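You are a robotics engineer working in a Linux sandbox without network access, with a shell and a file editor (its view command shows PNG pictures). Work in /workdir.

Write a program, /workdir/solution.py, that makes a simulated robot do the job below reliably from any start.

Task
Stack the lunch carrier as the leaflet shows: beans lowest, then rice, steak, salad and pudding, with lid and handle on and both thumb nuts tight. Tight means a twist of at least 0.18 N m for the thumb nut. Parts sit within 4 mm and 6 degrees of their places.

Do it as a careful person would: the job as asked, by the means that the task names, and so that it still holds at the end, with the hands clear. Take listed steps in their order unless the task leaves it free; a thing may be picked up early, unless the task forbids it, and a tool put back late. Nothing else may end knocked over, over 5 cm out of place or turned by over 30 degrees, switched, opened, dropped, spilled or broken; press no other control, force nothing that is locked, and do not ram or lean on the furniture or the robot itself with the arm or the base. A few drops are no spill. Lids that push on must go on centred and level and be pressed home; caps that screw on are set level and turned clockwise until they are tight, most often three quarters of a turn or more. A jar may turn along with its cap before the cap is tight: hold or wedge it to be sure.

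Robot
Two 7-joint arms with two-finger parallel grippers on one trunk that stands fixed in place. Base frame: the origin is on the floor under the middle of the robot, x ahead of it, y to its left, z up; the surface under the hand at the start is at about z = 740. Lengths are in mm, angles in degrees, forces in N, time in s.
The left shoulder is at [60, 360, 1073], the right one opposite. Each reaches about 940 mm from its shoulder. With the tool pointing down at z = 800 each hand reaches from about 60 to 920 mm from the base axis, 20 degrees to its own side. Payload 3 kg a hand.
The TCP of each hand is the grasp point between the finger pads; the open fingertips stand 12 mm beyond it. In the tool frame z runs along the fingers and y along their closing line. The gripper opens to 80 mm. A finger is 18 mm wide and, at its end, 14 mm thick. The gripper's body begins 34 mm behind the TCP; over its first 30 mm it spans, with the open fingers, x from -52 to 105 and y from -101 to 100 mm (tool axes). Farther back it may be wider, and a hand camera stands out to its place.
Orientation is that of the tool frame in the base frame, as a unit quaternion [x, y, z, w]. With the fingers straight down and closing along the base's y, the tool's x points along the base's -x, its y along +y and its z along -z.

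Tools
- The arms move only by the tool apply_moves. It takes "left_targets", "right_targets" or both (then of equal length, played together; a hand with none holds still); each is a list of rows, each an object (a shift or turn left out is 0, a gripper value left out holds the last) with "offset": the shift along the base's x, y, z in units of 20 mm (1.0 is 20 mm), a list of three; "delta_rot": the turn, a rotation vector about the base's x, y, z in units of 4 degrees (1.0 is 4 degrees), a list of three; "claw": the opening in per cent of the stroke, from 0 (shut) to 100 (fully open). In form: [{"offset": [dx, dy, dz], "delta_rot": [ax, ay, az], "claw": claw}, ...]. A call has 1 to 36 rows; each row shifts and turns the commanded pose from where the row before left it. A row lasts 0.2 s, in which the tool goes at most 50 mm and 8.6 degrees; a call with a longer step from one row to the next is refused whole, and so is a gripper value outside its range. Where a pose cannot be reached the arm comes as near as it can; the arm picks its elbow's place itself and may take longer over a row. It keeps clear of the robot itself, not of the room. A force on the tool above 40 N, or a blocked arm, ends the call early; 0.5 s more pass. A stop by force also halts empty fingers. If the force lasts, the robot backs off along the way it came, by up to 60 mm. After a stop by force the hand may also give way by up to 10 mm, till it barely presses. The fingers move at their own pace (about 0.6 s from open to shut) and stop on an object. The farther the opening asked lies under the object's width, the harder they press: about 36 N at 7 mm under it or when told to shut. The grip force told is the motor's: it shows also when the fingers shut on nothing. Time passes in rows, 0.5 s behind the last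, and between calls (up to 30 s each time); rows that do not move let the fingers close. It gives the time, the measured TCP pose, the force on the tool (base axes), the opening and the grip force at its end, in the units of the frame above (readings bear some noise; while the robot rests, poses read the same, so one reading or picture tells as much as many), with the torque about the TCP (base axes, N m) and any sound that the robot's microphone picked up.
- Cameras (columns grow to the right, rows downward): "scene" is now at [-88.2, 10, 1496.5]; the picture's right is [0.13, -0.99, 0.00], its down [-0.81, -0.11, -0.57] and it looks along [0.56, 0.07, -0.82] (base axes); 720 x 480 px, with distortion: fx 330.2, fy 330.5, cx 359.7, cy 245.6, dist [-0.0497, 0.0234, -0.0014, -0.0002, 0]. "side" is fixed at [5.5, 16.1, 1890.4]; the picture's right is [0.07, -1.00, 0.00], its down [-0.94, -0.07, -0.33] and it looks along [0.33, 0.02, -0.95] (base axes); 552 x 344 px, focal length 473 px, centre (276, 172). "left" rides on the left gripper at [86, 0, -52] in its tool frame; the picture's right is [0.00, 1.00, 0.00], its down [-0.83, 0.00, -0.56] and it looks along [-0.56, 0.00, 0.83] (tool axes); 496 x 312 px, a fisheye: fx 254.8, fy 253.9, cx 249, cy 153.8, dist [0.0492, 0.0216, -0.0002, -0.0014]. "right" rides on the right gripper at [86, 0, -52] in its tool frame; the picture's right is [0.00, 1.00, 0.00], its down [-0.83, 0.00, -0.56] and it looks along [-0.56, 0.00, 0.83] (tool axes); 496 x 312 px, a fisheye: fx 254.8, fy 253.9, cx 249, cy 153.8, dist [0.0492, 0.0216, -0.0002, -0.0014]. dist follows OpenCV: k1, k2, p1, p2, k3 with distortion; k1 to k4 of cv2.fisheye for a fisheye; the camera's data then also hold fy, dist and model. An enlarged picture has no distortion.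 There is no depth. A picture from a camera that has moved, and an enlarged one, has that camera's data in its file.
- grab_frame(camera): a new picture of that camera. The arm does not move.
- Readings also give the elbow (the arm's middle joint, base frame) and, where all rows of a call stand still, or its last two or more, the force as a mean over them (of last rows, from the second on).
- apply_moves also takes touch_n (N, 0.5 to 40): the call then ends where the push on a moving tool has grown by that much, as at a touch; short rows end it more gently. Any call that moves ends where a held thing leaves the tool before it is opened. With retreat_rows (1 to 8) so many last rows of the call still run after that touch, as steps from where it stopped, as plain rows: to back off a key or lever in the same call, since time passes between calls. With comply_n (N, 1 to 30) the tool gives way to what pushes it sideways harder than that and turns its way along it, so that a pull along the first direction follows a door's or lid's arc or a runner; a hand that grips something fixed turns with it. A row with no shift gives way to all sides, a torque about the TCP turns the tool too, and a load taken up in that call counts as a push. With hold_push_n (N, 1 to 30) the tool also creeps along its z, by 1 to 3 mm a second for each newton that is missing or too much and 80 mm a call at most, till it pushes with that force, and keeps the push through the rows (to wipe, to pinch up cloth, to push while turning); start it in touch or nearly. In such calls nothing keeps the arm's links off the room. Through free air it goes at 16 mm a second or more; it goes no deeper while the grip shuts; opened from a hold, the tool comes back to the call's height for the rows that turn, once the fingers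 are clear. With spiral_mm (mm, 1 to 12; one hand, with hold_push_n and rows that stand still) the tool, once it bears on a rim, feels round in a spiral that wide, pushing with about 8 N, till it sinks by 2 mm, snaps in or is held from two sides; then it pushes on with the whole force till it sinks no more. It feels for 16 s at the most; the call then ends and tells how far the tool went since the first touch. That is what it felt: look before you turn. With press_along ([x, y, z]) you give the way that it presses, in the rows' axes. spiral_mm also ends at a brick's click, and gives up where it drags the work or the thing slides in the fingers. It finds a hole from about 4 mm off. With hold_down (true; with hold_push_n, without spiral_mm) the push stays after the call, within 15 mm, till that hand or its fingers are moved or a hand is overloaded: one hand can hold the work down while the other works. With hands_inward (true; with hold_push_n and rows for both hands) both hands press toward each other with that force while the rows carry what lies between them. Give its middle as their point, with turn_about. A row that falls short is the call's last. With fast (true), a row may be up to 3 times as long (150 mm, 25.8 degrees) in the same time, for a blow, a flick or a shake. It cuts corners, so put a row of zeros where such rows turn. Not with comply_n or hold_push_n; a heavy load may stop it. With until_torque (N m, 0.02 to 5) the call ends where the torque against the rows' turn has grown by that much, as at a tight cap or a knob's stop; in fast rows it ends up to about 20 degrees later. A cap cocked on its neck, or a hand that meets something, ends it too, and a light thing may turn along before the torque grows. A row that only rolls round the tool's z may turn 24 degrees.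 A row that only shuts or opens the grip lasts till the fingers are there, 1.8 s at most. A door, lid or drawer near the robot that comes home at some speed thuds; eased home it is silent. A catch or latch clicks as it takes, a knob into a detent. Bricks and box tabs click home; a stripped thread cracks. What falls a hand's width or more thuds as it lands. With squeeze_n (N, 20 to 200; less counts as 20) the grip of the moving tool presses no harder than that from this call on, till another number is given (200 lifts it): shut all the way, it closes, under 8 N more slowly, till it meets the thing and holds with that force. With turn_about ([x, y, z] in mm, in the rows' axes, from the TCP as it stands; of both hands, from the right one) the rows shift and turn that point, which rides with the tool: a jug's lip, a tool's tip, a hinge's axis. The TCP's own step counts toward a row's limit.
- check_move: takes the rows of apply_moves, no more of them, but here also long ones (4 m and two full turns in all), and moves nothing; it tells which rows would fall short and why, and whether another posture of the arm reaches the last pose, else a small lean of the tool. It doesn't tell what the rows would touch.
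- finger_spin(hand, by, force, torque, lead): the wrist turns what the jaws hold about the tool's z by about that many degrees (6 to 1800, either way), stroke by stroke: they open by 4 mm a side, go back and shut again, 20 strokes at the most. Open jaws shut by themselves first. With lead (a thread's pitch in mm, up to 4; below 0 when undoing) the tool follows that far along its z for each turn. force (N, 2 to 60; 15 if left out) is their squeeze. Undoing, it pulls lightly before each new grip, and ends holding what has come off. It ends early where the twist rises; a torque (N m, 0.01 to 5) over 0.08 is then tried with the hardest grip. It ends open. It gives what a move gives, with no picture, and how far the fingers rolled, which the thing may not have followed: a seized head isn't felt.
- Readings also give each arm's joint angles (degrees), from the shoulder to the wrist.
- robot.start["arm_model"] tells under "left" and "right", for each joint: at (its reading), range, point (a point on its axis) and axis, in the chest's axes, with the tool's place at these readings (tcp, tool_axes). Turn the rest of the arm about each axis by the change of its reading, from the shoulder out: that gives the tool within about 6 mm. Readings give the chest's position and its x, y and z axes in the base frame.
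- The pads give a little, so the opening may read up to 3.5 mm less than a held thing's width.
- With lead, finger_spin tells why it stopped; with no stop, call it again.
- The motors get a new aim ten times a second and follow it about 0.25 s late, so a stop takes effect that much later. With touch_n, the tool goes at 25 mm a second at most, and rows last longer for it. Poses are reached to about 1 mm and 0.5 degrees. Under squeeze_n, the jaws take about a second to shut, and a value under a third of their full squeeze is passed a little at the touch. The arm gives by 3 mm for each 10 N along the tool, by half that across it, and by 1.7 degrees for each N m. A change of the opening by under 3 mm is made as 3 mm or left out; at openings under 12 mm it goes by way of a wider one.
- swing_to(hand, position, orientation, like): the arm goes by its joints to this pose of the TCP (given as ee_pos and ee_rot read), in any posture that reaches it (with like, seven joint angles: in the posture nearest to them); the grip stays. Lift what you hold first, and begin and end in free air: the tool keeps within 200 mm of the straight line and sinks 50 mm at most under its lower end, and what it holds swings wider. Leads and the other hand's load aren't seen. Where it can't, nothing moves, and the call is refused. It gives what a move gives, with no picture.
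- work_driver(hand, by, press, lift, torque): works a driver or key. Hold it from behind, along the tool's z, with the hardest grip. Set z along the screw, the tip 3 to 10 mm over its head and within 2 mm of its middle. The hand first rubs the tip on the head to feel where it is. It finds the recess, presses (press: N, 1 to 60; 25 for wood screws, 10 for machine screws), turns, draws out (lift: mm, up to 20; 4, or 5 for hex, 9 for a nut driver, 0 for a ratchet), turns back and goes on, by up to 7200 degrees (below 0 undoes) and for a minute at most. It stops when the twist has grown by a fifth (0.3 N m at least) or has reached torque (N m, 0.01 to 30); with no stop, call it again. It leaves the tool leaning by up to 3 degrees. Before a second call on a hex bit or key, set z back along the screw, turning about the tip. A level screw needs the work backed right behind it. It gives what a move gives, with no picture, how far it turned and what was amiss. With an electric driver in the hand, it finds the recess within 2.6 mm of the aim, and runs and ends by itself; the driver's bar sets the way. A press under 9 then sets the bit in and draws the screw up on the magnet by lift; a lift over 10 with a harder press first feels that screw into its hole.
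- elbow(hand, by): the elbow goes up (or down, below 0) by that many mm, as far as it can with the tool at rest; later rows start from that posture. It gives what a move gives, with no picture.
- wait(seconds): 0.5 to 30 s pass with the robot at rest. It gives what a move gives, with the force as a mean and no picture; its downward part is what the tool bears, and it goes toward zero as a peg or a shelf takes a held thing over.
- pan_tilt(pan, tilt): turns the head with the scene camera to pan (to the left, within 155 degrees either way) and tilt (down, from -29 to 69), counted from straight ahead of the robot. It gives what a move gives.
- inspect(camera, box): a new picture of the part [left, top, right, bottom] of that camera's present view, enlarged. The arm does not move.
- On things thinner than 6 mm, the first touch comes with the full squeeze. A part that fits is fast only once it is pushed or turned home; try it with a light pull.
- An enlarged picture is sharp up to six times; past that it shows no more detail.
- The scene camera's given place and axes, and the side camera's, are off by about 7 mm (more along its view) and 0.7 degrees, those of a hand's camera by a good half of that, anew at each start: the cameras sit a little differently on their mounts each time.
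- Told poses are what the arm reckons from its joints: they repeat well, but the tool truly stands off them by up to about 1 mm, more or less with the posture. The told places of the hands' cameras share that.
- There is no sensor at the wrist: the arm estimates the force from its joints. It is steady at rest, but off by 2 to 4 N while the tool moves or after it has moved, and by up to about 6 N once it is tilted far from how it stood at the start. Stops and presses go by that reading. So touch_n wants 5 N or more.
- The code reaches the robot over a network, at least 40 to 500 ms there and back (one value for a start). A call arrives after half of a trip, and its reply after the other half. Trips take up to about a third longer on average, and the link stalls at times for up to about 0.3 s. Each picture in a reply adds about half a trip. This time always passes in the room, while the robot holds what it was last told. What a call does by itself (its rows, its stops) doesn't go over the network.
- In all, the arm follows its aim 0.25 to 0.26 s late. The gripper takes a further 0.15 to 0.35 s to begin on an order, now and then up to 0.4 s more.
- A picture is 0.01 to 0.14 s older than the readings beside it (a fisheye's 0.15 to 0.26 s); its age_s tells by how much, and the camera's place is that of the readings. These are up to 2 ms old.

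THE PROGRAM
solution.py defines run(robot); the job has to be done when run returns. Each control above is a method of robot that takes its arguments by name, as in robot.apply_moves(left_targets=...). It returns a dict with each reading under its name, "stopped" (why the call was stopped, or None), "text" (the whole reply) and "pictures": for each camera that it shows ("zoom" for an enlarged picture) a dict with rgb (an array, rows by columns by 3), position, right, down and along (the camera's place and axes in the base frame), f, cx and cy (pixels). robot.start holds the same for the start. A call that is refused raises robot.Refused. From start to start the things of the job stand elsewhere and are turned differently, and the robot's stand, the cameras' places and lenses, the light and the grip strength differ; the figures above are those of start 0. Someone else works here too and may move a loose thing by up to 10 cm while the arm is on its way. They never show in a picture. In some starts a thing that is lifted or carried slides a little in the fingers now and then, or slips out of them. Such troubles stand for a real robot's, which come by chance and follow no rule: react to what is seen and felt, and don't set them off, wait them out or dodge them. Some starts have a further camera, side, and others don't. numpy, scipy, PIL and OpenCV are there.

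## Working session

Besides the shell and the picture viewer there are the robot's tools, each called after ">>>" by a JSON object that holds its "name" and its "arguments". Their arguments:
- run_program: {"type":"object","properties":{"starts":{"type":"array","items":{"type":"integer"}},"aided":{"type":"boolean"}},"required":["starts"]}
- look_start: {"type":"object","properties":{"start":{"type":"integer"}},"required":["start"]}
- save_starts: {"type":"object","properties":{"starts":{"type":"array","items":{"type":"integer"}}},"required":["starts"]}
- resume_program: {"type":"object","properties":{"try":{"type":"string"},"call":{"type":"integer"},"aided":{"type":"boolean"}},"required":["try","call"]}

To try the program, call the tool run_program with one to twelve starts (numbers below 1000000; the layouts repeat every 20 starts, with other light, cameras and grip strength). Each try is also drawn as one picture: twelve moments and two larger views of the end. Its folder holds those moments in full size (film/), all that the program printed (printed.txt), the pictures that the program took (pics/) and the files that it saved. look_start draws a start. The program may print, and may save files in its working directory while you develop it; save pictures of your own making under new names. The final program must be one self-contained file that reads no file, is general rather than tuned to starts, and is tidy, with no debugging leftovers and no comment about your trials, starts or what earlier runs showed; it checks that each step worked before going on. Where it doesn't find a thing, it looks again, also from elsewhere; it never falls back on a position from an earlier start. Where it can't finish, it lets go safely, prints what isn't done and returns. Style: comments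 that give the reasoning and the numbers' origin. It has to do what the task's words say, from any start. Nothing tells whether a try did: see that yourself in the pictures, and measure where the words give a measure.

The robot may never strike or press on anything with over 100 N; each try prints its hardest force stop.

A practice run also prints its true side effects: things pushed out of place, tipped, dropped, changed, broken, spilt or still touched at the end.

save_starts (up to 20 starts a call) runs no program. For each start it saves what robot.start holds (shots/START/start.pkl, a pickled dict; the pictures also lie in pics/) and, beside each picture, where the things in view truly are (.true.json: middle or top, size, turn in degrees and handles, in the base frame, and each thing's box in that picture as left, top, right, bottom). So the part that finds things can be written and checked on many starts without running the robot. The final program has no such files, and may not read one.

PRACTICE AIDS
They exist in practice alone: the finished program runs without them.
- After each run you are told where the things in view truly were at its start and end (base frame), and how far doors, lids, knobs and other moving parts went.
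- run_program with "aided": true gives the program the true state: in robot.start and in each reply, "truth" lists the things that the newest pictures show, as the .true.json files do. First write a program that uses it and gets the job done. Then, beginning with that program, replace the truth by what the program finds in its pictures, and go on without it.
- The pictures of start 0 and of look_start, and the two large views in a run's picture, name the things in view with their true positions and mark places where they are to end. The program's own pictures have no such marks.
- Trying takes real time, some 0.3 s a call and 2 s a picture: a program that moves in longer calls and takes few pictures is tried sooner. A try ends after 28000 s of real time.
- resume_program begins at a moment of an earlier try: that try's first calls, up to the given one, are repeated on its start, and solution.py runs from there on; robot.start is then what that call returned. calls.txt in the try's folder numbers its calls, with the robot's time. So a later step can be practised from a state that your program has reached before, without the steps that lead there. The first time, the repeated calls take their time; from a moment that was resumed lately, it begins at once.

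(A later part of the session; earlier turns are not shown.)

```bash
cd /workdir && cat src/e_scene.py
```

```text
# --------------------------------------------------------------------------------------------
# What stands where
# --------------------------------------------------------------------------------------------

HIGH = 330.0     # travel height of the TCP over the table: a held pan clears rods and leaflet by 25


class Thing:
    """Something on the table. pose is where it was last; known says whether it is still there."""

    def __init__(self, name, shape, seat=None):
        self.name, self.shape = name, shape
        self.seat = seat    # height of its underside in the finished carrier
        self.pose, self.known = None, False
        self.plan = None    # how it came onto the rods
        self.tries = []     # the (arm, grip) of each try to take it
        self.turns = 0.0    # of a nut: how far it has been run down


def parts():
    """The parts in the leaflet's order. Pans nest 4 mm deep, so they follow every 38 mm."""
    pans = [("bean pan", (0.40, 0.20, -0.55), (1.13, 0.10, -1.00)),       # red
            ("rice pan", (0.00, -0.05, 0.65), (-0.40, -0.68, -0.70)),     # blue
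            ("steak pan", (0.40, 0.24, -0.29), (0.18, 0.90, -0.25)),      # yellow
            ("salad pan", (-0.10, 0.70, 0.25), (-0.65, 0.43, -0.80)),     # green
            ("pudding pan", (0.59, 0.77, -0.33), (-0.02, -0.04, 0.20))]   # white
    return ([Thing(name, Pan(food, wall), 7 + 38 * k) for k, (name, food, wall) in enumerate(pans)]
            + [Thing("lid", Lid(), 195), Thing("handle", Handle(), 219)]
            + [Thing(f"{which} thumb nut", Nut(), 225) for which in ("first", "second")])


class Scene:
    """The arms and the things on the table, and the ways of finding those."""

    def __init__(self, robot):
        self.link = Link(robot)
        self.arms = [Arm(self.link, name) for name in ("left", "right")]
        self.table = TABLE
        self.stack, self.leaflet = Thing("frame", Stack()), Thing("leaflet", Leaflet())
        self.loose = parts()
        self.free_rods = [ROD, -ROD]
        self.ground = np.zeros((0, 2), np.float32)    # places where things stood: surely table
        self.bias = np.zeros(3)    # by how much the scene camera's places are off
        self.working = None        # the arm that is over the table

    def things(self):
        return [self.stack, *self.loose, self.leaflet]

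    def obstacles(self, but=None):
        return [(t.shape, t.pose) for t in self.things() if t.known and t is not but]

    def tall_things(self, but=None):
        return [(t.shape, t.pose) for t in (self.stack, self.leaflet) if t.known and t is not but]

    def at_turn_of(self, part):
        """The obstacles as they will be when a part's turn comes; the frame is the first."""
        turn = self.loose.index(part)
        layers = self.stack.shape.layers + [(p.shape, p.seat * UP) for p in self.loose[:turn]]
        later = [t for t in (*self.loose[turn + 1:], self.leaflet) if t.known]
        return [(Stack(layers), self.stack.pose)] + [(t.shape, t.pose) for t in later]

    def inland(self, points):
        """How far points lie inside the area that is surely table; below 0 outside it."""
        outline = cv2.convexHull(self.ground)
        return np.array([cv2.pointPolygonTest(outline, (float(x), float(y)), True) for x, y, _ in points])

    def stands(self, pose):
        """Whether a thing at this pose stands upright on the table."""
        return tilt_of(pose) < 3 and pose[2, 3] < self.table + 4

    def settled(self, pose):
        """The pose, less its errors of height and tilt if it stands on the table."""
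        return upright(*pose[:2, 3], self.table, yaw_of(pose)) if self.stands(pose) else pose

    # ---- Getting about ----

    def by_turns(self):
        """Both arms, first the one that is over the table."""
        return self.arms[::-1] if self.working is self.arms[1] else self.arms

    def park(self, arm):
        arm.rise(self.table + HIGH)
        arm.swing(arm.around(55, 400, self.table + 480))

    def travel(self, arm, pose):
        """Bring the hand high over a pose, with the other arm out of the way."""
        if self.working is not arm:
            self.park(self.arms[arm is self.arms[0]])
            self.working = arm
        arm.rise(self.table + HIGH)
        arm.swing(raised(pose, self.table + HIGH))

    # ---- Finding things ----

    def top_view(self):
        """The table by the scene camera. Arms raised straight ahead hide the least of it."""
        for arm in self.by_turns():
            arm.rise(self.table + HIGH)
            arm.swing(arm.around(0, 380, self.table + 560))
        self.working = None
        self.link.call("pan_tilt", pan=0, tilt=52)
        boxes = [(x, y, x + 210, y + 140) for x in (45, 255, 465) for y in (100, 240)]
        views = [View(self.link.zoom("scene", box)) for box in boxes]
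        for view in views:
            view.pose = shifted(view.pose, self.bias)
        return TopView(views, self.table)

    def survey(self):
        """Find all that stands upright on the table. What isn't seen may merely be hidden."""
        view = self.top_view()
        for _, thing, pose in best_first((score, thing, pose) for thing in self.things()
                                         for score, pose, _ in view.find(thing.shape) if score > 0.45):
            if not thing.known and all(apart(pose, place) > shape.core + thing.shape.core
                                       for shape, place in self.obstacles()):
                self.note(thing, pose)
        self.ground = np.float32([pose[:2, 3] for _, pose in self.obstacles(self.leaflet)])
        # The leaflet stands at the table's far edge, before a wall.
        for arm in self.arms if self.leaflet.known else []:
            arm.wall = apply(self.leaflet.pose, (190, 0, 0))[0]
        trace("surveyed", None, scene=self)

    def note(self, thing, pose):
        # The frame looks the same half a turn on, but its rods must keep their names.
        if thing is self.stack and thing.pose is not None and dot(pose[:3, 0], thing.pose[:3, 0]) < 0:
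            pose = turned(pose, 180)
        thing.pose, thing.known = pose, True

    def sightings(self, thing):
        """Places where a thing may lie, likeliest first. Further looks are taken only as needed."""
        shape, stack = thing.shape, self.stack
        last = None if thing.pose is None else shape.middle(thing.pose)
        on_top = [stack.pose[:3, 3] + (stack.shape.height - 5) * UP] if stack.known else []
        alike = [t.pose[:3, 3] for t in self.things() if t.known and type(t.shape) is type(shape)]

        def seen_in(view, rest, least, count):
            return [place for score, _, place in view.find(shape, shape.lying(rest), on_top, last) if score > least
                    and all(np.linalg.norm(place - other) > 1.5 * shape.core for other in alike)][:count]

        # The upright outline also marks a part that leans. The others mislead more easily.
        view = self.top_view()
        yield from seen_in(view, shape.rests[0], 0.3, 3)
        if last is not None:
            if on_top and gap(last, [(stack.shape, raised(stack.pose, last[2]))]) < 20:
                yield from (on_top[0], thing.pose[:3, 3])
            yield np.append(last[:2], self.table)
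        for rest in shape.rests[1:2]:
            yield from seen_in(view, rest, 0.35, 2)
        # The carrier or an arm may hide it from the scene camera: the hands' cameras go looking.
        stations = list(grid(240, 240, 480, 0).reshape(-1, 3) + (540, 0, self.table))
        if last is not None:
            stations = sorted(stations, key=lambda place: np.linalg.norm(place - last))[:5]
        behind = [stack.pose[:3, 3] + 130 * unit((stack.pose[:3, 3] - view.pose[:3, 3]) * (1, 1, 0))] if on_top else []
        for station in behind + stations:
            for view in [TopView([view], self.table) for view in self.views_of(station, 170)]:
                for rest in shape.rests[:2]:
                    yield from seen_in(view, rest, 0.5, 1)

    def examine(self, thing, place):
        """The pose of a thing that lies in any way near a place, or None."""
        shape = thing.shape
        place = np.append(place[:2], max(place[2], self.table + 18))
        views = self.views_of(place, np.ptp(shape.hull[:, 0]) / 2 + 9 * shape.step)
        fits = []
        for turns in (shape.rests, shape.leanings) if len(views) > 1 else ():
            if not any(fit.share() > 0.85 for fit in fits):
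                # Another thing doesn't count, but a nut may lie round a rod.
                fits += [fit for turn in turns for fit in tumbled(shape, views, place, turn)
                         if gap(shape.middle(fit.pose) + (6, 0, 0), self.obstacles()) > 0]
        fit = max(fits, key=Fit.evidence, default=None)
        trace("examined", self.working, part=thing, place=place, best=fit, views=views)
        # The right part in the right pose gives a share of 0.75 or more, anything else 0.6 at most.
        if fit is None or not fit.holds_up(0.67):
            return None
        if isinstance(shape, Pan):
            tops = [TopView([view], self.table) for view in views]
            pans = [part for part in parts() if isinstance(part.shape, Pan)]
            if min(pans, key=lambda pan: sum(np.sum(top.discord(pan.shape, fit.pose, np.zeros((1, 3))))
                                             for top in tops)).name != thing.name:
                return None
        return fit.pose

    def search(self, thing):
        """Find a thing that was moved, has fallen or is hidden, and see how it lies."""
        tried = []
        for place in self.sightings(thing):
            if all(np.linalg.norm(place - other) > 4 * thing.shape.step for other in tried):
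                tried.append(place)
                pose = self.examine(thing, place)
                if pose is not None:
                    return self.note(thing, self.settled(pose))
                if len(tried) == 9:
                    break
        raise Lost(f"the {thing.name} can't be found")

    def locate(self, arm, shape, guess, doubt, sigma=(5, 5, 1, 0.3, 0.3, 5)):
        """Fit a shape, up to doubt mm from a guess, in a picture by the hand's camera."""
        views = [arm.look(arm.outline(shape, guess), doubt)]
        turns = np.linspace(-0.3, 0.3, 11) * doubt if len(shape.yaws) > 1 else [0]
        guess = scan(shape, views, turns_of(guess, turns), max(1.0, doubt / 20), doubt)[0][1]
        return Fit(shape, views, guess, sigma, ROUGH, pivot=rigid(guess[:3, 3]))

    def viewpoints(self, arm, place):
        """Up to three high poses from which a hand's camera sees a place from different sides."""
        # The camera looks best about 23 degrees off the tool's axis.
        back = 0.42 * (self.table + HIGH - LENS[2, 3] - place[2]) - LENS[0, 3]
        poses = np.array([arm.within_reach(pointing_down(*place[:2], self.table + HIGH, yaw) @ rigid((back, 0, 0)))
                          for yaw in range(0, 360, 30)])
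        eyes, (x, y, z) = (poses @ LENS)[:, :3, 3], (placed(inverse(poses), [place])[:, 0] - LENS[:3, 3]).T
        # The camera sees from straight below itself to its own fingers, 50 degrees on.
        good = (np.abs(np.degrees(np.arctan2(-x, z)) - 27) < 15) & (np.abs(y) < 0.5 * z)
        good &= np.isfinite(arm.strain(poses, self.tall_things()))
        for shape, pose in self.tall_things():
            if gap(place, [(shape, pose)]) > 0:
                good &= ~hidden(apply(inverse(pose), eyes), apply(inverse(pose), place), shape.bulk)
        poses = sorted(poses[good], key=lambda pose: arm.posture(pose)[0][6])
        return [poses[k] for k in sorted({round(t * (len(poses) - 1)) for t in (0.1, 0.5, 0.9)} if poses else [])]

    def views_of(self, place, margin):
        """Pictures of a place from several sides, by the hand that has the best view of it."""
        arm, poses = max(((arm, self.viewpoints(arm, place)) for arm in self.by_turns()), key=lambda o: len(o[1]))
        views = []
        for pose in poses:
            self.travel(arm, pose)
            arm.claw(80)
            views.append(arm.look(np.array([place]), margin))
        return views

    def calibrate(self, arm):
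        """Find how a hand's camera really sits, from views of the frame and of its own fingers.

        Turning the hand shows the camera's offset from the tool's axis, the rods' length shows
        its tilt, and the fingers its height.
        """
        stack, views = self.stack, []
        arm.claw(80)
        fingers = Fingers(arm.read("grip_width"))
        for roll in (-75, 0, 75):
            over = pointing_down(*stack.pose[:2, 3], self.table + HIGH, 0)
            joints = arm.posture(over)[0]
            self.travel(arm, turned(over, arm.side * (roll - 45 - joints[6])))
            arm.glide(arm.within_reach(raised(arm.pose, self.table + TIP + 50)))
            both = np.vstack([arm.outline(stack.shape, stack.pose), arm.outline(fingers, arm.pose)])
            views.append(arm.look(both, 25))
        # First the fingers alone, in the tool's frame: they give the camera's place to a millimetre.
        for view in views:
            view.pose = arm.lens
        seen = Fit(fingers, views, scan(fingers, views, [np.eye(4)], 0.9, 13, 13)[0][1], (3, 3, 3, 0, 0, 0), FINE)
        mount, sights = inverse(seen.pose @ arm.lens) @ arm.lens, []
        for view in views:
            view.pose = view.told @ mount
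            guess = scan(stack.shape, [view], turns_of(stack.pose, range(-8, 9, 2)), 1.5, 45)[0][1]
            sights.append((view, Fit(stack.shape, [view], guess, (8, 8, 5, 1, 1, 4), ROUGH).pose))
        start = raised(upright(*np.mean([pose[:3, 3] for _, pose in sights], 0), yaw_of(sights[1][1])), self.table)

        def cameras(x):
            return [inverse(view.told @ rigid(x[:3], x[3:6])) for view, _ in sights]

        def frame_seen(x):
            return [camera @ start @ rigid(x[6:9], (0, 0, x[9])) for camera in cameras(x)]

        def all_seen(x):
            return frame_seen(x) + [inverse(arm.lens @ rigid(x[:3], x[3:6]))] * len(sights)

        x, sigma = np.zeros(10), np.array([5, 5, 5, 0.5, 0.5, 0.5, 20, 20, 2, 5])
        x[:3] = mount[:3, 3]
        probes = ([Probes(stack.shape, view, pose).search(0.8) for view, pose in sights]
                  + [Probes(fingers, view, view.tool).search(0.8) for view in views])
        for _ in range(6):
            x = adjust(probes, all_seen, x, sigma)
        for reach in ROUGH[1:]:
            arm.mount, stack.pose = rigid(x[:3], x[3:6]), start @ rigid(x[6:9], (0, 0, x[9]))
            for view, _ in sights:
                view.pose = view.told @ arm.mount
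            probes = ([Probes(stack.shape, view, stack.pose).search(reach) for view, _ in sights]
                      + [Probes(fingers, view, view.tool).search(reach) for view, _ in sights])
            x = adjust(probes, all_seen, x, sigma)
        shares = [float(p.hits().mean()) if len(p.points) else 0.0 for p in probes]
        trace("calibrated", arm, x=x, shares=shares, probes=probes)
        if min(shares) < 0.6:
            raise Setback("the views of the frame don't agree")
        self.table = stack.pose[2, 3]
```

```bash
cd /workdir && cat src/g_job.py
```

```text
# --------------------------------------------------------------------------------------------
# The job
# --------------------------------------------------------------------------------------------

TOUCH = 10.0     # N; the force reading may swing by 4 N either way in motion
TIGHT = 0.18     # N m, as the task asks
THREAD = 6.0     # mm over its seat at which a nut takes the thread; the pitch is 1 mm
# Shifts along the tool's x and y by which a part that catches is tried again; holes catch from
# 1.3 mm off. A picture leaves most doubt along x, which is the camera's line of sight.
FEEL = [(0, 0), (-1.3, 0), (1.3, 0), (0, 1.3), (0, -1.3), (-2.6, 0), (2.6, 0)]
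SWEEP = 60.0     # degrees to either side that the fingers can turn a nut and miss the handle's post


class Job:
    def __init__(self, robot):
        self.scene = Scene(robot)
        self.planner = Planner(self.scene)
        self.nuts = []          # the nuts that are on a rod
        self.prepared = False   # whether the cameras are calibrated
        self.cleared = False    # whether all things stand where they can be worked with
        self.done = False
        self.failures = 0.0     # since the last part went on

    # ---- Picking up and putting down ----

    def pick(self, arm, thing, grip):
        scene = self.scene
        thing.tries.append((arm, grip))
        scene.travel(arm, thing.pose @ grip.pose)
        arm.claw(grip.opening)
        for height, doubt in ((85, 35), (0, 6)):
            arm.glide(shifted(thing.pose @ grip.pose @ rigid((0, 0, -45)), height * UP), bend=True)
            fit = scene.locate(arm, thing.shape, thing.pose, doubt)
            trace("located", arm, thing=thing, fit=fit)
            if not fit.holds_up(0.45):
                thing.known = False
                raise Setback(f"the {thing.name} is not where it was")
            thing.pose = scene.settled(fit.pose)
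        # From here on the fingers may shift it.
        thing.known, tool = False, thing.pose @ grip.pose
        if arm.glide(tool, 5, TOUCH) or np.linalg.norm(step_between(arm.pose, tool)[0]) > 2.5:
            raise Setback(f"the fingers don't get to the {thing.name}")
        arm.claw(0)
        if abs(arm.read("grip_width") - grip.width) > 2.5:
            width = arm.read("grip_width")
            arm.claw(grip.opening)
            raise Setback(f"the fingers shut to {width} mm on the {thing.name}")
        arm.held, arm.load = inverse(grip.pose), (thing, grip)
        arm.glide(shifted(arm.pose, self.planner.lift(thing) * UP), 15, bend=True)
        # It may have fallen over a rod.
        if gap(apply(thing.pose, thing.shape.hull), scene.tall_things(thing)).min() < 10:
            arm.rise(scene.table + HIGH)
        self.check_grip(arm)

    def check_grip(self, arm):
        """Measure how the part sits in the fingers; it may slide or swivel between the pads."""
        thing, grip = arm.load
        shape = thing.shape
        view = arm.look(arm.outline(shape, arm.pose @ arm.held), 8)
        # Whatever else it does, the jaws keep it centred along their closing line and square to it.
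        shift, turn = step_between(np.eye(4), arm.held @ grip.pose)
        held = rigid(shift * (1, 0, 1), turn * (0, 1, 1)) @ inverse(grip.pose)
        rolls = range(-6, 7, 2) if len(shape.yaws) > 1 else [0]
        sigma = 3, 0.7, 3, 1.2, 2, 3 * (len(rolls) > 1)
        # The handle's post may hide part of a nut.
        screens = self.scene.tall_things(thing)

        def fit_from(guess):
            return Fit(shape, [view], guess, sigma, ROUGH, screens, view.tool)

        def merit(fit):
            return fit.share() + fit.share("ear")

        fit = fit_from(view.tool @ held)
        if not fit.holds_up(0.72, 0.72):
            poses = [view.tool @ rigid(turn=(0, pitch, roll)) @ held
                     for pitch in range(-9, 10, 3) for roll in rolls]
            others = [fit_from(pose) for _, pose in scan(shape, [view], poses, 1.2, 6, 7.2)[:3]]
            # A pan may slide along its wall, which leaves the rim in place and turns only the ears.
            for other in [fit, max(others, key=Fit.share)] if shape.core == Shape.core else []:
                spun = [other.pose @ upright(0, 0, 0, angle) for angle in range(-20, 21)]
                others.append(fit_from(scan(shape, [view], spun, 0.7, 0.7, 0.7)[0][1]))
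            other = max(others, key=merit)
            fit = other if merit(other) > merit(fit) + 0.07 else fit
        trace("held", arm, thing=thing, fit=fit, before=arm.held,
              slid=np.concatenate(step_between(np.eye(4), inverse(view.tool) @ fit.pose @ inverse(arm.held))))
        if not fit.holds_up(0.4):
            raise Setback(f"the {thing.name} has shifted in the fingers")
        arm.held = inverse(view.tool) @ fit.pose

    def carry_up(self, arm, target):
        """Bring the held part to a pose higher than all things."""
        foot = self.planner.foot(arm, arm.load[0], target)
        if foot is not None:
            arm.swing(foot)
        arm.glide(raised(arm.pose, target[2, 3]), 48, bend=True)
        arm.swing(target)

    def release(self, arm):
        thing, grip = arm.load
        if arm.held is not None:
            thing.pose, arm.held = arm.pose @ arm.held, None
        arm.claw(grip.opening)

    def set_down(self, arm):
        """Put the held part on a free spot, as upright as can be, and draw the hand back."""
        scene, (thing, grip) = self.scene, arm.load
        tool = self.planner.spot(arm, thing, arm.held, grip.opening)[1]
        if tool is None:
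            raise Setback(f"there is no room for the {thing.name}")
        trace("spot", arm, at=(tool @ arm.held)[:3, 3], lean=lean_of(tool), tilt=tilt_of(tool @ arm.held))
        over = shifted(tool, self.planner.lift(thing) * UP)
        if self.planner.passable(arm, thing, arm.arc(arm.pose, over, 10)):
            arm.swing(over)
        else:
            self.carry_up(arm, raised(tool, scene.table + HIGH))
            arm.glide(over, bend=True)
        arm.glide(shifted(tool, 8 * UP), 15)
        arm.glide(shifted(tool, -UP), 3, TOUCH)
        self.release(arm)
        # What was let go at a tilt has to be looked at again.
        thing.known, thing.pose = scene.stands(thing.pose), scene.settled(thing.pose)
        arm.glide(arm.pose @ rigid((0, 0, -45)), 15, bend=True)

    def move_aside(self, thing):
        """Move a thing to where it can be worked with."""
        arm, grip = self.planner.hold(thing)
        self.pick(arm, thing, grip)
        self.set_down(arm)

    # ---- Threading a part onto the rods ----

    def measure_rods(self, part, plan):
        """Measure the rods from two sides, with the empty hand that will thread."""
        scene, stack, arm = self.scene, self.scene.stack, plan.arm

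        def aside(y):
            over = stack.pose @ pointing_down(0, 0, TIP + 55, yaw_of(plan.goal @ plan.grip.pose))
            return arm.within_reach(over @ rigid((0, y, 0)))

        scene.travel(arm, aside(75))
        arm.claw(16)
        arm.glide(aside(75))
        fit = scene.locate(arm, stack.shape, stack.pose, 25)
        trace("stack", arm, thing=stack, fit=fit)
        if fit.share() < 0.45:
            stack.known = False
            raise Setback("the frame is not where it was")
        stack.pose = upright(*fit.pose[:2, 3], scene.table, yaw_of(fit.pose))
        low = max(TIP - 40, stack.shape.height + 3)
        tips = [Tips([x], low) for x in sorted(apply(plan.goal, part.shape.holes)[:, 0], reverse=True)]
        views = [[arm.look(arm.outline(tip, stack.pose), 8)] for tip in tips]
        arm.glide(aside(-75))
        places = []
        for tip, seen in zip(tips, views):
            seen.append(arm.look(arm.outline(tip, stack.pose), 8))
            fit = Fit(tip, seen, scan(tip, seen, [stack.pose], 0.4, 2.8)[0][1], (2, 2, 1, 0, 0, 0), FINE)
            trace("rod", arm, thing=stack, fit=fit, off=(fit.pose - stack.pose)[:3, 3])
            if fit.share() < 0.45:
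                raise Setback("a rod's tip can't be made out")
            places.append(apply(inverse(stack.pose) @ fit.pose, (0, 0, 0)))
        turn = math.degrees((places[0][1] - places[-1][1]) / (2 * ROD))
        stack.pose = stack.pose @ upright(*np.mean(places, 0), turn)
        trace("rods", arm, pose=stack.pose)

    def check_frame(self, arm):
        """Make sure, looking past the held part, that nobody has moved the frame meanwhile."""
        stack = self.scene.stack
        view = arm.look(arm.outline(stack.shape, stack.pose), 8)
        screens = [(arm.load[0].shape, view.tool @ arm.held)]
        fit = Fit(stack.shape, [view], stack.pose, (2, 2, 1, 0.3, 0.3, 1), ROUGH, screens)
        trace("frame", arm, thing=stack, fit=fit, n=len(fit.hits))
        if fit.share() < 0.45:
            stack.known = False
            raise Setback("the frame has been moved")

    def thread(self, arm, goal):
        """Lower the held part over the rods' tips, until they stand 9 mm in its holes."""
        stack, part = self.scene.stack, arm.load[0]
        holes = part.shape.holes
        at_tips = stack.pose @ raised(goal, TIP - holes[0][2])

        def holding_at(z):
            return shifted(aim, z * UP) @ inverse(arm.held)

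        def holes_off():
            self.check_grip(arm)
            return apply(arm.pose @ arm.held, holes) - apply(aim, holes)

        aim = at_tips
        self.carry_up(arm, holding_at(holes[0][2] + 22))
        arm.rows([{}])
        self.check_frame(arm)
        for shift in FEEL:
            aim = shifted(at_tips, arm.pose[:3, :2] @ shift * (1, 1, 0))
            arm.glide(holding_at(12))
            for _ in range(3):
                # A short move ends within 0.5 mm.
                miss = np.abs(holes_off()[:, :2]).max()
                trace("aligned", arm, miss=miss)
                if miss > 0.7:
                    arm.glide(holding_at(6))
                if miss < 2:
                    break
            arm.glide(holding_at(-9), 2.5, TOUCH)
            off = holes_off()
            trace("entered", arm, off=off, shift=shift)
            if off[:, 2].max() < -4 and np.abs(off[:, :2]).max() < 5:
                return
            arm.glide(shifted(arm.pose, 18 * UP))
        raise Setback(f"the {part.name} catches on a rod's tip")

    def lower(self, arm, goal):
        """Slide the held part down the rods until it rests."""
        seat = shifted(self.scene.stack.pose @ goal, 0.5 * UP)
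        # A pan's foot nests only if it is centred more closely than the rods hold it.
        for x, y in ((0, 0), (0, 0), (1, 0), (-1, 0), (0, 1), (0, -1), (1, 1), (-1, -1)):
            arm.glide(seat @ rigid((x, y, 0)) @ inverse(arm.held), 5, TOUCH)
            self.check_grip(arm)
            height = (arm.pose @ arm.held)[2, 3] - seat[2, 3]
            trace("lowered", arm, off=height)
            if height < 2.2:
                return
            arm.glide(shifted(arm.pose, 4 * UP))
        raise Setback(f"the {arm.load[0].name} sticks on the rods")

    def is_seated(self, arm, part, goal):
        seat = self.scene.stack.pose @ goal
        arm.glide(shifted(arm.pose, 40 * UP), bend=True)
        fit = self.scene.locate(arm, part.shape, seat, 5, (3, 3, 2, 1, 1, 3))
        shift = fit.pose[:3, 3] - seat[:3, 3]
        trace("seated", arm, thing=part, fit=fit, shift=shift)
        return fit.holds_up(0.4) and np.abs(shift).max() < 3

    # ---- The thumb nuts ----

    def over_nut(self, nut, height, roll=0.0):
        """The tool's pose over a nut on its rod; without a roll, the jaws close across the handle."""
        yaw = yaw_of(self.scene.stack.pose @ nut.plan.goal @ nut.plan.grip.pose)
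        return pointing_down(*nut.pose[:2, 3], nut.pose[2, 3] + height, yaw + roll)

    def find_carrier(self, arm):
        """Measure the carrier from over a nut, with the fingers above it."""
        stack = self.scene.stack
        fit = self.scene.locate(arm, stack.shape, stack.pose, 40)
        trace("stack", arm, thing=stack, fit=fit)
        if fit.share() < 0.4:
            stack.known = False
            raise Setback("the carrier is not where it was")
        stack.pose = upright(*fit.pose[:2, 3], self.scene.table, yaw_of(fit.pose))

    def go_over(self, nut):
        """Bring the open fingers 50 mm over a nut on its rod, and measure the carrier."""
        scene, arm = self.scene, nut.plan.arm
        if scene.working is not arm or apart(arm.pose, nut.pose) > 20 or arm.pose[2, 3] < nut.pose[2, 3]:
            nut.pose = raised(scene.stack.pose @ nut.plan.goal, nut.pose[2, 3])
            scene.travel(arm, self.over_nut(nut, 0))
        arm.claw(36)
        arm.glide(raised(arm.pose, nut.pose[2, 3] + 65))
        arm.glide(self.over_nut(nut, 65))
        self.find_carrier(arm)
        nut.pose = raised(scene.stack.pose @ nut.plan.goal, nut.pose[2, 3])

    def go_round(self, nut):
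        """From over a nut, lower the open fingers to either side of it."""
        arm = nut.plan.arm
        arm.glide(self.over_nut(nut, 40, -SWEEP))
        fit = self.scene.locate(arm, nut.shape, nut.pose, 5, (3, 3, 1, 0.3, 0.3, 0))
        trace("round", arm, thing=nut, fit=fit)
        if fit.share() < 0.45:
            raise Setback(f"the {nut.name} can't be made out on its rod")
        nut.pose = upright(*fit.pose[:3, 3], 0)
        if arm.glide(self.over_nut(nut, 15, -SWEEP), 5, TOUCH):
            raise Setback(f"the fingers don't get round the {nut.name}")

    def grip_nut(self, nut):
        """With open fingers, roll back to the start of a stroke; then centre on the nut and shut.

        Off centre, each stroke would drag the carrier. Views from both ends of the roll fix the
        nut's place, and its height too.
        """
        arm = nut.plan.arm
        views = [arm.look(arm.outline(nut.shape, nut.pose), 4)]
        # Clockwise from above is a positive roll of a tool that points down.
        back = wrap(yaw_of(arm.pose) - yaw_of(self.over_nut(nut, 0))) - SWEEP
        arm.rows(arm.roll(back, 23) + [{}])
        views.append(arm.look(arm.outline(nut.shape, nut.pose), 4))
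        fit = Fit(nut.shape, views, scan(nut.shape, views, [nut.pose], 1.0, 4)[0][1], (3, 3, 2, 0.3, 0.3, 0), ROUGH)
        trace("nut", arm, thing=nut, fit=fit, over=fit.pose[2, 3] - self.scene.table - nut.seat,
              off=(inverse(arm.pose) @ fit.pose)[:2, 3])
        if fit.share() < 0.45:
            raise Setback(f"the {nut.name} is not between the fingers")
        nut.pose = upright(*fit.pose[:3, 3], 0)
        arm.glide(self.over_nut(nut, 15, SWEEP))
        arm.claw(0)

    def run_down(self, nut):
        """Turn a nut down to about half a turn short of its seat.

        Tightened alone, it would tip lid and handle and lift their other end off the thread.
        """
        arm, heights, turns = nut.plan.arm, [], [nut.turns]
        self.go_over(nut)
        self.go_round(nut)
        while nut.turns < THREAD - 0.7 and len(heights) < 9:
            self.grip_nut(nut)
            heights.append(nut.pose[2, 3])
            before = yaw_of(arm.pose)
            stopped = arm.rows(arm.roll(2 * SWEEP, 8), True, until_torque=0.45)
            nut.turns += wrap(before - yaw_of(arm.pose)) / 360
            turns.append(nut.turns)
            trace("stroke", arm, turns=nut.turns, stopped=stopped)
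            arm.claw(36)
        # With a pitch of 1 mm it must have sunk by as many millimetres as it was given turns.
        given, sunk = turns[-2] - turns[0], heights[0] - heights[-1]
        if sunk < given - 1.2 or nut.turns < turns[0] + 0.1:
            nut.turns = turns[0] + max(sunk, 0)
            raise Setback(f"the {nut.name} doesn't run down its thread")

    def turned_along(self, arm, nut):
        """By how many degrees the carrier has turned clockwise about a nut."""
        stack = self.scene.stack
        view = arm.look(arm.outline(stack.shape, stack.pose), 15)
        poses = [turned(nut.pose, -a) @ inverse(nut.pose) @ stack.pose for a in np.arange(-3, 18, 1.5)]
        score, pose = scan(stack.shape, [view], poses, 1.0, 3)[0]
        trace("along", arm, score=score, turn=wrap(yaw_of(stack.pose) - yaw_of(pose)))
        return wrap(yaw_of(stack.pose) - yaw_of(pose))

    def tighten(self, nut):
        """Turn a nut until it stalls at a twist surely over TIGHT. Returns how far the fingers turned.

        The twist is read from the joints: each reading scatters by 0.07 N m about an offset,
        which is taken in free air. So a reading alone proves little, and the nut also has to
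        stall: its knurl then forces the jaws apart, or it takes the carrier along. Either
        needs about 0.3 N m. It is turned in steps of 10 degrees, since the carrier would tip
        if that went on.
        """
        arm, twists = nut.plan.arm, []

        def step():
            arm.rows(arm.roll(10, 5) + [{}, {}], True, until_torque=0.6)
            return arm.read("wrist_torque")[2]

        self.go_over(nut)
        arm.glide(self.over_nut(nut, 65, SWEEP))
        idle = [step() for _ in range(12)]
        offset = np.mean(idle)
        trace("idle", arm, idle=idle)
        self.go_round(nut)
        for _ in range(10):
            self.grip_nut(nut)
            widths = [arm.read("grip_width")]
            for _ in range(round(SWEEP / 5)):
                twists.append(step() - offset)
                widths.append(arm.read("grip_width"))
                trace("twist", arm, twist=twists[-1], offset=offset)
                along = twists[-1] > 0.15 and self.turned_along(arm, nut) > 4
                forced = np.max(widths - np.minimum.accumulate(widths)) > 0.55
                # The twist swings as the knurl's teeth pass the pads, two of them in three steps.
                tight = (along or forced) and max(twists[-3:]) > TIGHT + 0.07
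                if tight or along:
                    break
            arm.claw(36)
            if tight or along:
                self.go_over(nut)
                if tight:
                    return 10 * len(twists)
                self.go_round(nut)
        raise Setback(f"the {nut.name} doesn't get tight")

    def tighten_both(self):
        """Tighten the nuts by turns, until one is found to be tight still."""
        for count, nut in enumerate(3 * self.nuts[::-1]):
            if self.tighten(nut) <= 80 and count > 0:
                return
        raise Setback("the thumb nuts don't stay tight")

    # ---- The whole ----

    def stack_part(self, part, plan):
        scene, arm, is_nut = self.scene, plan.arm, isinstance(part.shape, Nut)
        rest = shifted(plan.goal, THREAD * is_nut * UP)
        self.measure_rods(part, plan)
        self.pick(arm, part, plan.grip)
        try:
            self.thread(arm, plan.goal)
            self.lower(arm, rest)
        except Slip:
            # From right over the rods it may have run down them to its place.
            if apart(part.pose, scene.stack.pose @ rest) > 10:
                raise
        self.release(arm)
        if not self.is_seated(arm, part, rest):
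            raise Setback(f"the {part.name} is not in its place")
        part.plan = plan
        if is_nut:
            scene.free_rods.remove(round(plan.goal[0, 3]))
            self.nuts.append(part)
        scene.stack.shape = Stack(scene.stack.shape.layers + [(part.shape, plan.goal[:3, 3])])
        scene.loose.remove(part)
        trace("checkpoint", None, job=self)

    def prepare(self):
        """Find the things, and then, on the frame, the errors of all three cameras."""
        scene = self.scene
        scene.survey()
        surveyed = scene.stack.pose
        if surveyed is None:
            scene.search(scene.stack)
        for arm in scene.arms[::-1]:
            try:
                scene.calibrate(arm)
            except Setback:
                scene.stack.known = False
                scene.search(scene.stack)
                scene.calibrate(arm)
        if surveyed is not None and apart(scene.stack.pose, surveyed) < 25:
            scene.bias = (scene.stack.pose - surveyed)[:3, 3] * (1, 1, 0)
        for thing in [*scene.loose, scene.leaflet]:
            if thing.known:
                thing.pose = raised(shifted(thing.pose, scene.bias), scene.table)
        self.prepared = True
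        trace("checkpoint", None, job=self)

    def next_step(self):
        """Do what is most urgent as things stand."""
        scene = self.scene
        holding = [arm for arm in scene.arms if arm.held is not None]
        missing = [thing for thing in (scene.stack, *scene.loose) if not thing.known
                   and (thing.pose is not None or thing in scene.loose[:1])]
        if holding:
            holding[0].rise(scene.table + HIGH)
            self.set_down(holding[0])
        elif not self.prepared:
            self.prepare()
        elif missing:
            scene.search(missing[0])
            # While the frame is empty, what was moved may call for clearing anew.
            self.cleared &= len(scene.stack.shape.layers) > 1
        elif not self.cleared:
            thing = self.planner.misplaced() if self.failures < 2 else None
            self.cleared = thing is None
            if thing is not None:
                self.move_aside(thing)
        elif self.nuts and self.nuts[-1].turns < THREAD - 0.7:
            self.run_down(self.nuts[-1])
            trace("checkpoint", None, job=self)
        elif not scene.loose:
            self.tighten_both()
            self.done = True
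        else:
            part, plan = scene.loose[0], self.planner.plan(scene.loose[0])
            trace("plan", plan.arm, part=part, plan=plan)
            if plan is NO_PLAN:
                self.move_aside(part)
            else:
                self.stack_part(part, plan)

    def clear_hands(self):
        """Set down what is still held, if need be on whatever lies under it, and park the arms."""
        scene = self.scene
        for arm in scene.by_turns():
            if arm.held is not None:
                with contextlib.suppress(Setback):
                    arm.rise(scene.table + HIGH)
                    self.set_down(arm)
            with contextlib.suppress(Setback):
                if arm.held is not None:
                    arm.glide(raised(arm.pose, scene.table), 5, TOUCH, bend=True)
                    self.release(arm)
                scene.park(arm)

    def run(self):
        loose = self.scene.loose
        # The job takes 14 steps, and each part that slips up to six more.
        for _ in range(80):
            left = len(loose)
            try:
                self.next_step()
            except (Setback, ValueError, cv2.error) as setback:    # a blank picture may upset the arithmetic
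                print("Setback:", setback)
                trace("setback " + str(setback), None, job=self, slip=isinstance(setback, Slip))
                # A slip is mere chance, and a thorough search isn't worth many repeats.
                self.failures += {Slip: 0.25, Lost: 2.5}.get(type(setback), 1)
            if len(loose) < left:
                self.failures = 0
            if self.done or self.failures >= 5:
                break
        self.clear_hands()
        undone = [f"the {part.name} is not on" for part in loose] + ["the thumb nuts are not tight"]
        print("Done." if self.done else "Not done: " + "; ".join(undone))


def run(robot):
    Job(robot).run()
```

```bash
cd /workdir && cat src/c_fit.py
```

```text
# --------------------------------------------------------------------------------------------
# Fitting edge models to pictures
# --------------------------------------------------------------------------------------------

FULL_EDGE = 0.12     # a step in log brightness that is surely an edge
FAINT_EDGE = 0.025   # a step no larger than the table's speckle gives along a line
ROUGH = (2.5, 1.5, 1.0, 0.6, 0.6)    # mm within which a fit seeks its edges, round by round
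FINE = (1.0, 0.6, 0.5)


def camera_pose(picture):
    """The told pose of a picture's camera: x to the right, y down, z along the view."""
    pose = np.eye(4)
    u, _, vt = np.linalg.svd(np.stack([picture[k] for k in ("right", "down", "along")], 1))
    pose[:3, :3], pose[:3, 3] = u @ vt, picture["position"]
    return pose


class View:
    """An enlarged, hence undistorted, picture. mount corrects the camera's told pose."""

    def __init__(self, picture, mount=np.eye(4), tool=None, opening=0.0):
        self.told = camera_pose(picture)
        self.pose = self.told @ mount
        self.tool, self.opening = tool, opening
        self.f = float(picture["f"])
        # The told centre counts from the picture's corner, the arrays from a pixel's middle.
        self.centre = np.array([picture["cx"], picture["cy"]], np.float32) - 0.5
        self.rgb = picture["rgb"].astype(np.float32)
        self.size = np.array(self.rgb.shape[1::-1])
        # On a log scale an edge counts by its ratio of brightness, whatever the exposure;
        # the added 20 levels keep the grain in dark places from counting.
        self.tone = cv2.GaussianBlur(np.log(self.rgb + 20), (0, 0), 0.8)
        self.fields = {}

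    def grain(self, blur):
        """Edge directions, as (cos, sin) of twice their angle, seen at a blur in pixels.

        A clean edge gives length 1; speckle and food, with edges every way, give about 0.
        Returns the field and the factor by which it is smaller than the picture.
        """
        level = max(0, round(2 * math.log2(blur)))
        if level not in self.fields:
            shrink = 2 ** (level / 2)
            small = cv2.resize(self.tone, None, fx=1 / shrink, fy=1 / shrink,
                               interpolation=cv2.INTER_AREA)
            gx, gy = (cv2.Sobel(small, cv2.CV_32F, *d, scale=0.25) for d in ((1, 0), (0, 1)))
            tensor = np.stack([gx * gx - gy * gy, 2 * gx * gy, gx * gx + gy * gy], 2).mean(3)
            tensor = cv2.GaussianBlur(tensor, (0, 0), 0.7)
            self.fields[level] = tensor[..., :2] / (tensor[..., 2:] + (FULL_EDGE / 2) ** 2), shrink
        return self.fields[level]

    def project(self, seen):
        """Pixels of points given in the camera's own frame."""
        return self.f * seen[..., :2] / np.maximum(seen[..., 2:], 1.0) + self.centre

    def pixels(self, points):
        return self.project(apply(inverse(self.pose), points))

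    def swept(self, points, shifts):
        """Pixels of the points at each of many shifts: shifts by points by 2."""
        into = inverse(self.pose)
        return self.project(apply(into, points).astype(np.float32)[None]
                            + (shifts @ into[:3, :3].T).astype(np.float32)[:, None])

    def discord(self, shape, pose, shifts):
        """How far the colours speak against the shape at each shift; close up, edges suffice."""
        return 0.0

    def covers(self, pixels, margin=2):
        return np.all((pixels >= margin) & (pixels <= self.size - 1 - margin), axis=-1)

    def behind_hand(self, points):
        """Which of the points the camera's own fingers or gripper hide."""
        if self.tool is None:
            return np.zeros(len(points), bool)
        into_tool = inverse(self.tool)
        return hidden(apply(into_tool, points), apply(into_tool, self.pose[:3, 3]),
                      hand_solids(self.opening))


def sample(image, pixels, border=cv2.BORDER_REPLICATE):
    pixels = np.asarray(pixels, np.float32)
    return cv2.remap(image, pixels[..., 0], pixels[..., 1], cv2.INTER_LINEAR, borderMode=border)


def hidden(points, eye, solids):
    """Which points one of the solids hides from the eye."""
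    ray = eye - points
    ray[np.abs(ray) < 1e-6] = 1e-6
    out = np.zeros(len(points), bool)
    for low, high, is_round in solids:
        near, far = np.sort([(low - points) / ray, (high - points) / ray], axis=0)
        if is_round:
            off, flat = points[:, :2] - np.add(low, high)[:2] / 2, ray[:, :2]
            a, b = dot(flat, flat), dot(off, flat)
            root = np.sqrt(np.maximum(b * b - a * (dot(off, off) - (high[0] - low[0]) ** 2 / 4), 0))
            near[:, 0], far[:, 0] = (-b - root) / a, (-b + root) / a
        out |= np.maximum(near.max(1), 0) < np.minimum(far.min(1), 1)
    return out


class Probes:
    """The visible points of a shape's edges in one view, with their normals in the picture."""

    def __init__(self, shape, view, pose, screens=()):
        """screens: further (shape, pose) that may stand in the line of sight."""
        eye = apply(inverse(pose), view.pose[:3, 3])
        edges = shape.edges(eye)
        counts = [len(e.points) for e in edges]
        points = np.vstack([e.points for e in edges])
        tangents = np.vstack([np.gradient(e.points, axis=0) for e in edges])
        world = apply(pose, points)
        pixels = view.pixels(world)
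        along = unit(view.pixels(apply(pose, points + 0.01 * tangents)) - pixels)
        depth = apply(inverse(view.pose), world)[:, 2]
        keep = view.covers(pixels, 4) & (depth > 20) & ~hidden(points, eye, shape.solids)
        if shape.behind_hand:
            keep &= ~view.behind_hand(world)
        for other, place in screens:
            into = inverse(place)
            keep &= ~hidden(apply(into, world), apply(into, view.pose[:3, 3]), other.solids)
        self.view, self.keep = view, keep
        self.points, self.pixels, self.along = points[keep], pixels[keep], along[keep]
        # With rows growing downward this normal points to the right of the edge's run.
        self.normal = np.stack([-self.along[:, 1], self.along[:, 0]], 1)
        self.scale = view.f / depth[keep]
        self.edge = np.repeat(np.arange(len(edges)), counts)[keep]
        self.sense = np.repeat([e.sense for e in edges], counts)[keep]
        self.name = np.repeat([e.name for e in edges], counts)[keep]

    def contrast(self, offsets):
        """The step in tone across each probe at these offsets (pixels) along its normal.

        Neighbours on an edge are averaged first: that cancels the table's speckle, not the edge.
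        """
        grid = self.pixels[:, None] + offsets[None, :, None] * self.normal[:, None]
        step = (sample(self.view.tone, grid + self.normal[:, None])
                - sample(self.view.tone, grid - self.normal[:, None]))
        index = np.flatnonzero(self.keep)
        total, count = step.copy(), np.ones(len(step))
        for k in (1, 2):
            joined = (index[k:] - index[:-k] == k) & (self.edge[k:] == self.edge[:-k])
            total[k:] += step[:-k] * joined[:, None, None]
            total[:-k] += step[k:] * joined[:, None, None]
            count[k:] += joined
            count[:-k] += joined
        step = total / count[:, None, None]
        strength = np.sqrt(np.mean(step ** 2, axis=2))
        return np.where(step.sum(2) * self.sense[:, None] < 0, 0.0, strength)

    def search(self, reach):
        """Find each probe's edge within reach (mm) of where it is expected."""
        self.reach = np.clip(reach * self.scale, 2.0, 60.0)
        if not len(self.points):
            self.shift = self.weight = np.zeros(0)
            return self
        width = int(self.reach.max()) + 1
        offsets = np.arange(-width, width + 1.0)
        c = self.contrast(offsets)
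        peak = (c[:, 1:-1] >= c[:, :-2]) & (c[:, 1:-1] > c[:, 2:])
        away = offsets[None, 1:-1] / self.reach[:, None]
        merit = peak * np.sqrt(c[:, 1:-1]) * np.exp(-0.7 * away ** 2) * (np.abs(away) <= 1)
        rows, best = np.arange(len(c)), merit.argmax(1) + 1
        before, at, after = c[rows, best - 1], c[rows, best], c[rows, best + 1]
        self.shift = offsets[best] + 0.5 * (after - before) / np.maximum(
            2 * at - before - after, 1e-6) * (merit.max(1) > 0)
        self.weight = np.clip(at / FULL_EDGE, 0, 1) * (at > FAINT_EDGE) * (merit.max(1) > 0)
        return self

    def misses(self, seen_from):
        """Pixels by which the edges found lie off the shape, at this pose in the camera's frame."""
        pixels = self.view.project(apply(seen_from, self.points))
        return dot(pixels - self.pixels, self.normal) - self.shift

    def hits(self):
        """Which probes have an edge within a pixel and a quarter, or 0.25 mm if that is more."""
        return (self.weight > 0) & (np.abs(self.shift) < np.maximum(1.25, 0.25 * self.scale))


def grid(step, *halves):
    """Shifts on a grid, up to each half either way along x, y and z."""
    spans = [np.arange(-round(half / step), round(half / step) + 1) * step for half in halves]
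    return np.stack(np.meshgrid(*spans, indexing="ij"), -1)


def scan(shape, views, poses, step, half, rise=0.0, screens=()):
    """Matches of a shape at these poses, each shifted by up to half sideways and by rise upright.

    Returns the peaks as (score, pose), best first. The score is 1 if every edge is there,
    and about 0 by chance.
    """
    cells = grid(step, half, half, rise)
    shifts = cells.reshape(-1, 3)
    scores = np.zeros((len(poses), len(shifts)))
    for score, pose in zip(scores, poses):
        # Edges need not be sought where the colours rule the shape out.
        against = np.broadcast_to(views[0].discord(shape, pose, shifts), len(shifts))
        likely, count = against < 0.7, 0
        for view in views if likely.any() else []:
            probes = Probes(shape, view, pose, screens)
            if not len(probes.points):
                continue
            some = slice(None, None, math.ceil(len(probes.points) / 120))
            field, shrink = view.grain(0.7 * step * np.median(probes.scale))
            pixels = view.swept(apply(pose, probes.points[some]), shifts[likely])
            found = sample(field, (pixels + 0.5) / shrink - 0.5, cv2.BORDER_CONSTANT)
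            nx, ny = probes.normal[some].T
            score[likely] += found[..., 0] @ (nx * nx - ny * ny) + found[..., 1] @ (2 * nx * ny)
            count += len(nx)
        score[:] = score / max(count, 20) - against
    best = scores.max(0)
    peaks = np.flatnonzero(best == ndimage.maximum_filter(best.reshape(cells.shape[:3]), 7).ravel())
    return [(float(best[k]), shifted(poses[scores[:, k].argmax()], shifts[k]))
            for k in peaks[np.argsort(-best[peaks])][:5]]


def adjust(probes, seen_from, x, sigma):
    """Least squares for the unknowns x, each held to zero within its sigma.

    seen_from(x) gives, for each set of probes, the shape's pose in the camera's frame.
    """
    def misses(values):
        return np.concatenate([p.misses(t) for p, t in zip(probes, seen_from(values))])

    weight = np.concatenate([p.weight for p in probes])
    reach = np.concatenate([p.reach for p in probes])
    x, free = x.copy(), np.flatnonzero(sigma)
    now = misses(x)
    slope = np.stack([(misses(x + 0.01 * np.eye(len(x))[k]) - now) / 0.01 for k in free], 1)
    prior, step = sigma[free] ** -2.0, np.zeros(len(free))
    for share in (0.6, 0.4, 0.25, 0.25, 0.25):
        # Cauchy weights drop the probes that took a neighbouring edge. Neighbours share their
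        # pixels, so about five probes count as one measurement good to a pixel.
        w = 0.2 * weight / (1 + ((now + slope @ step) / np.maximum(share * reach, 0.6)) ** 2)
        step = -np.linalg.solve(slope.T @ (w[:, None] * slope) + np.diag(prior),
                                slope.T @ (w * now) + prior * x[free])
    x[free] += step
    return x


class Fit:
    """A shape's pose, refined in one or more views from a guess.

    sigma says how far the guess may be off along and about the axes of the pivot, a pose
    that is the shape's own unless given.
    """

    def __init__(self, shape, views, guess, sigma, reaches, screens=(), pivot=None):
        x, sigma = np.zeros(6), np.array(sigma, float)
        cameras = [inverse(v.pose) for v in views]
        pivot = guess if pivot is None else pivot
        offset = inverse(pivot) @ guess

        def pose(values):
            return pivot @ rigid(values[:3], values[3:]) @ offset

        def probes(reach):
            return [Probes(shape, v, pose(x), screens).search(reach) for v in views]

        for reach in reaches:
            x = adjust(probes(reach), lambda values: [c @ pose(values) for c in cameras], x, sigma)
        final = probes(reaches[-1])
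        self.pose = pose(x)
        self.hits = np.concatenate([p.hits() for p in final])
        self.names = np.concatenate([p.name for p in final])

    def share(self, *names):
        """The share of the visible edges (with these names) that the pictures confirm."""
        chosen = np.isin(self.names, names) if names else np.ones(len(self.hits), bool)
        return float(self.hits[chosen].sum() / max(chosen.sum(), 8))

    def holds_up(self, least, ears=0.45):
        """Whether these shares of all edges and of the ears are confirmed; a round rim fits at any turn."""
        return self.share() >= least and (np.sum(self.names == "ear") < 20 or self.share("ear") > ears)

    def evidence(self):
        """Ranks rival fits: a confirmed point counts for one, and a missing one for 1.5 against."""
        return self.hits.sum() - 1.5 * (~self.hits).sum()


def best_first(scored):
    return sorted(scored, key=lambda entry: -entry[0])


def headings(pose, yaws):
    """The pose at each heading in which it looks different; yaws are those of a level one."""
    return [upright(0, 0, 0, yaw) @ pose for yaw in (yaws if abs(pose[2, 2]) > 0.999 else range(0, 360, 10))]


def tumbled(shape, views, place, turn):
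    """Fits of a shape that lies at about this turn from upright, within 20 mm over or under a place."""
    level, fits = turn in shape.rests, []
    poses = [shifted(pose, place) for pose in headings(shape.lying(turn), shape.yaws)]
    spins = [rigid(turn=(0, 0, yaw)) for yaw in shape.yaws if shape.core == Shape.core] or [np.eye(4)]
    nudges = [rigid(turn=t) for t in grid(4, *(0, 0, 4) if level else (4, 4, 4)).reshape(-1, 3)]
    peaks = [pose for _, pose in scan(shape, views, poses, shape.step, 8 * shape.step, 20)[:2]]
    # On its side a part looks much the same end for end.
    if level and 45 < turn[0] < 135:
        peaks += [turned(rigid(shape.middle(pose)), 180) @ shifted(pose, -shape.middle(pose)) for pose in peaks]
    for pose in peaks:
        pose = scan(shape, views, [pose @ spin for spin in spins], 1.5, 4.5, 4.5)[0][1]
        pivot = rigid(shape.middle(pose))
        pose = scan(shape, views, [pivot @ nudge @ inverse(pivot) @ pose for nudge in nudges], 1.5, 4.5, 4.5)[0][1]
        fit = Fit(shape, views, pose, (5, 5, 5, *[0.3 if level else 5] * 2, 5), (3.5, *ROUGH), pivot=pivot)
        # Views from different postures disagree by up to a millimetre, so each also counts alone.
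        singles = [Fit(shape, [view], fit.pose, (1, 1, 1, 0.3, 0.3, 0.3), ROUGH[1:]) for view in views]
        fit.hits, fit.names = (np.concatenate([getattr(f, k) for f in [fit] + singles]) for k in ("hits", "names"))
        fits.append(fit)
    return fits


class TopView(View):
    """One camera's enlarged pictures, joined as if it looked straight down at the table.

    A tint is a colour against the table's: the logs of red to green, of green to blue and of
    brightness. The light and the camera's colour cast drop out of it.
    """
    FAR, NEAR, SIDE = 1350, 150, 1000    # bounds on the table's plane; a pixel is 1 mm there

    def __init__(self, views, table):
        eye = views[0].pose[:3, 3]
        size = (2 * self.SIDE, self.FAR - self.NEAR)
        picture = dict(position=eye, right=(0, -1, 0), down=(-1, 0, 0), along=(0, 0, -1),
                       f=eye[2] - table, cx=self.SIDE - eye[1], cy=self.FAR - eye[0])
        corners = np.array([(x, y, table) for x in (self.FAR, self.NEAR) for y in (self.SIDE, -self.SIDE)])
        in_top = np.float32([(-0.5, -0.5), (size[0] - 0.5, -0.5), (-0.5, size[1] - 0.5), np.add(size, -0.5)])
        total = np.zeros((size[1], size[0], 4), np.float32)
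        for view in views:
            seen = apply(inverse(view.pose), corners)
            warp = cv2.getPerspectiveTransform(
                np.float32(view.f * seen[:, :2] / seen[:, 2:] + view.centre), in_top)
            total += cv2.warpPerspective(np.dstack([view.rgb, np.ones_like(view.rgb[..., 0])]), warp, size)
        shown = total[..., 3] > 0.5
        rgb = total[..., :3] / np.maximum(total[..., 3:], 0.5)
        middle = np.s_[self.FAR - 800:self.FAR - 240:5, self.SIDE - 620:self.SIDE + 620:5]
        table_colour = np.median(rgb[middle][shown[middle]], axis=0)
        rgb[~shown] = table_colour
        super().__init__(dict(picture, rgb=rgb))
        self.table, self.shown = table, np.uint8(shown)
        r, g, b = cv2.split(np.log((cv2.blur(rgb, (3, 3)) + 5) / (table_colour + 5)))
        self.tints = np.dstack([r - g, g - b, (r + g + b) / 3])

    def discord(self, shape, pose, shifts):
        total = 0.0
        for points, tint in shape.patches(apply(inverse(pose), self.pose[:3, 3])):
            found = np.median(sample(self.tints, self.swept(apply(pose, points), shifts)), axis=1)
            # Shade and gloss change the brightness most, and any tint by about 0.2.
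            total += np.maximum(np.linalg.norm((found - tint) * (1, 1, 0.5), axis=1) - 0.2, 0)
        return total

    def find(self, shape, lying=np.eye(4), more=(), last=None):
        """Likely places of a shape, on the table or within 100 mm of more places.

        lying is its pose when at the origin. What fell or was moved mostly lies within 150 mm
        of its last place, so farther ones score less. Returns (score, pose, place), best first.
        """
        def doubt(place):
            return 0 if last is None else max(np.linalg.norm((place - last)[:2]) - 150, 0) / 1000

        def near(place, yaws, step, half):
            poses = [shifted(pose, place) for pose in headings(lying, yaws)]
            return [(score - doubt(pose[:3, 3]), pose, (pose @ inverse(lying))[:3, 3])
                    for score, pose in scan(shape, [self], poses, step, half)]

        def is_shown(tile):
            return sample(self.shown, self.swept(tile[None], grid(50, 100, 100, 0).reshape(-1, 3))).any()

        tiles = [*grid(200, 400, 600, 0)[1:].reshape(-1, 3) + (500, 0, self.table), *more]
        rough = best_first(peak for tile in tiles if is_shown(tile) and doubt(tile) < 0.45
                           for peak in near(tile, shape.rough_yaws, shape.step, 100))
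        return best_first(near(place, shape.yaws, shape.step / 2.5, 3 * shape.step)[0]
                          for _, _, place in rough[:8 if last is None else 5])
```

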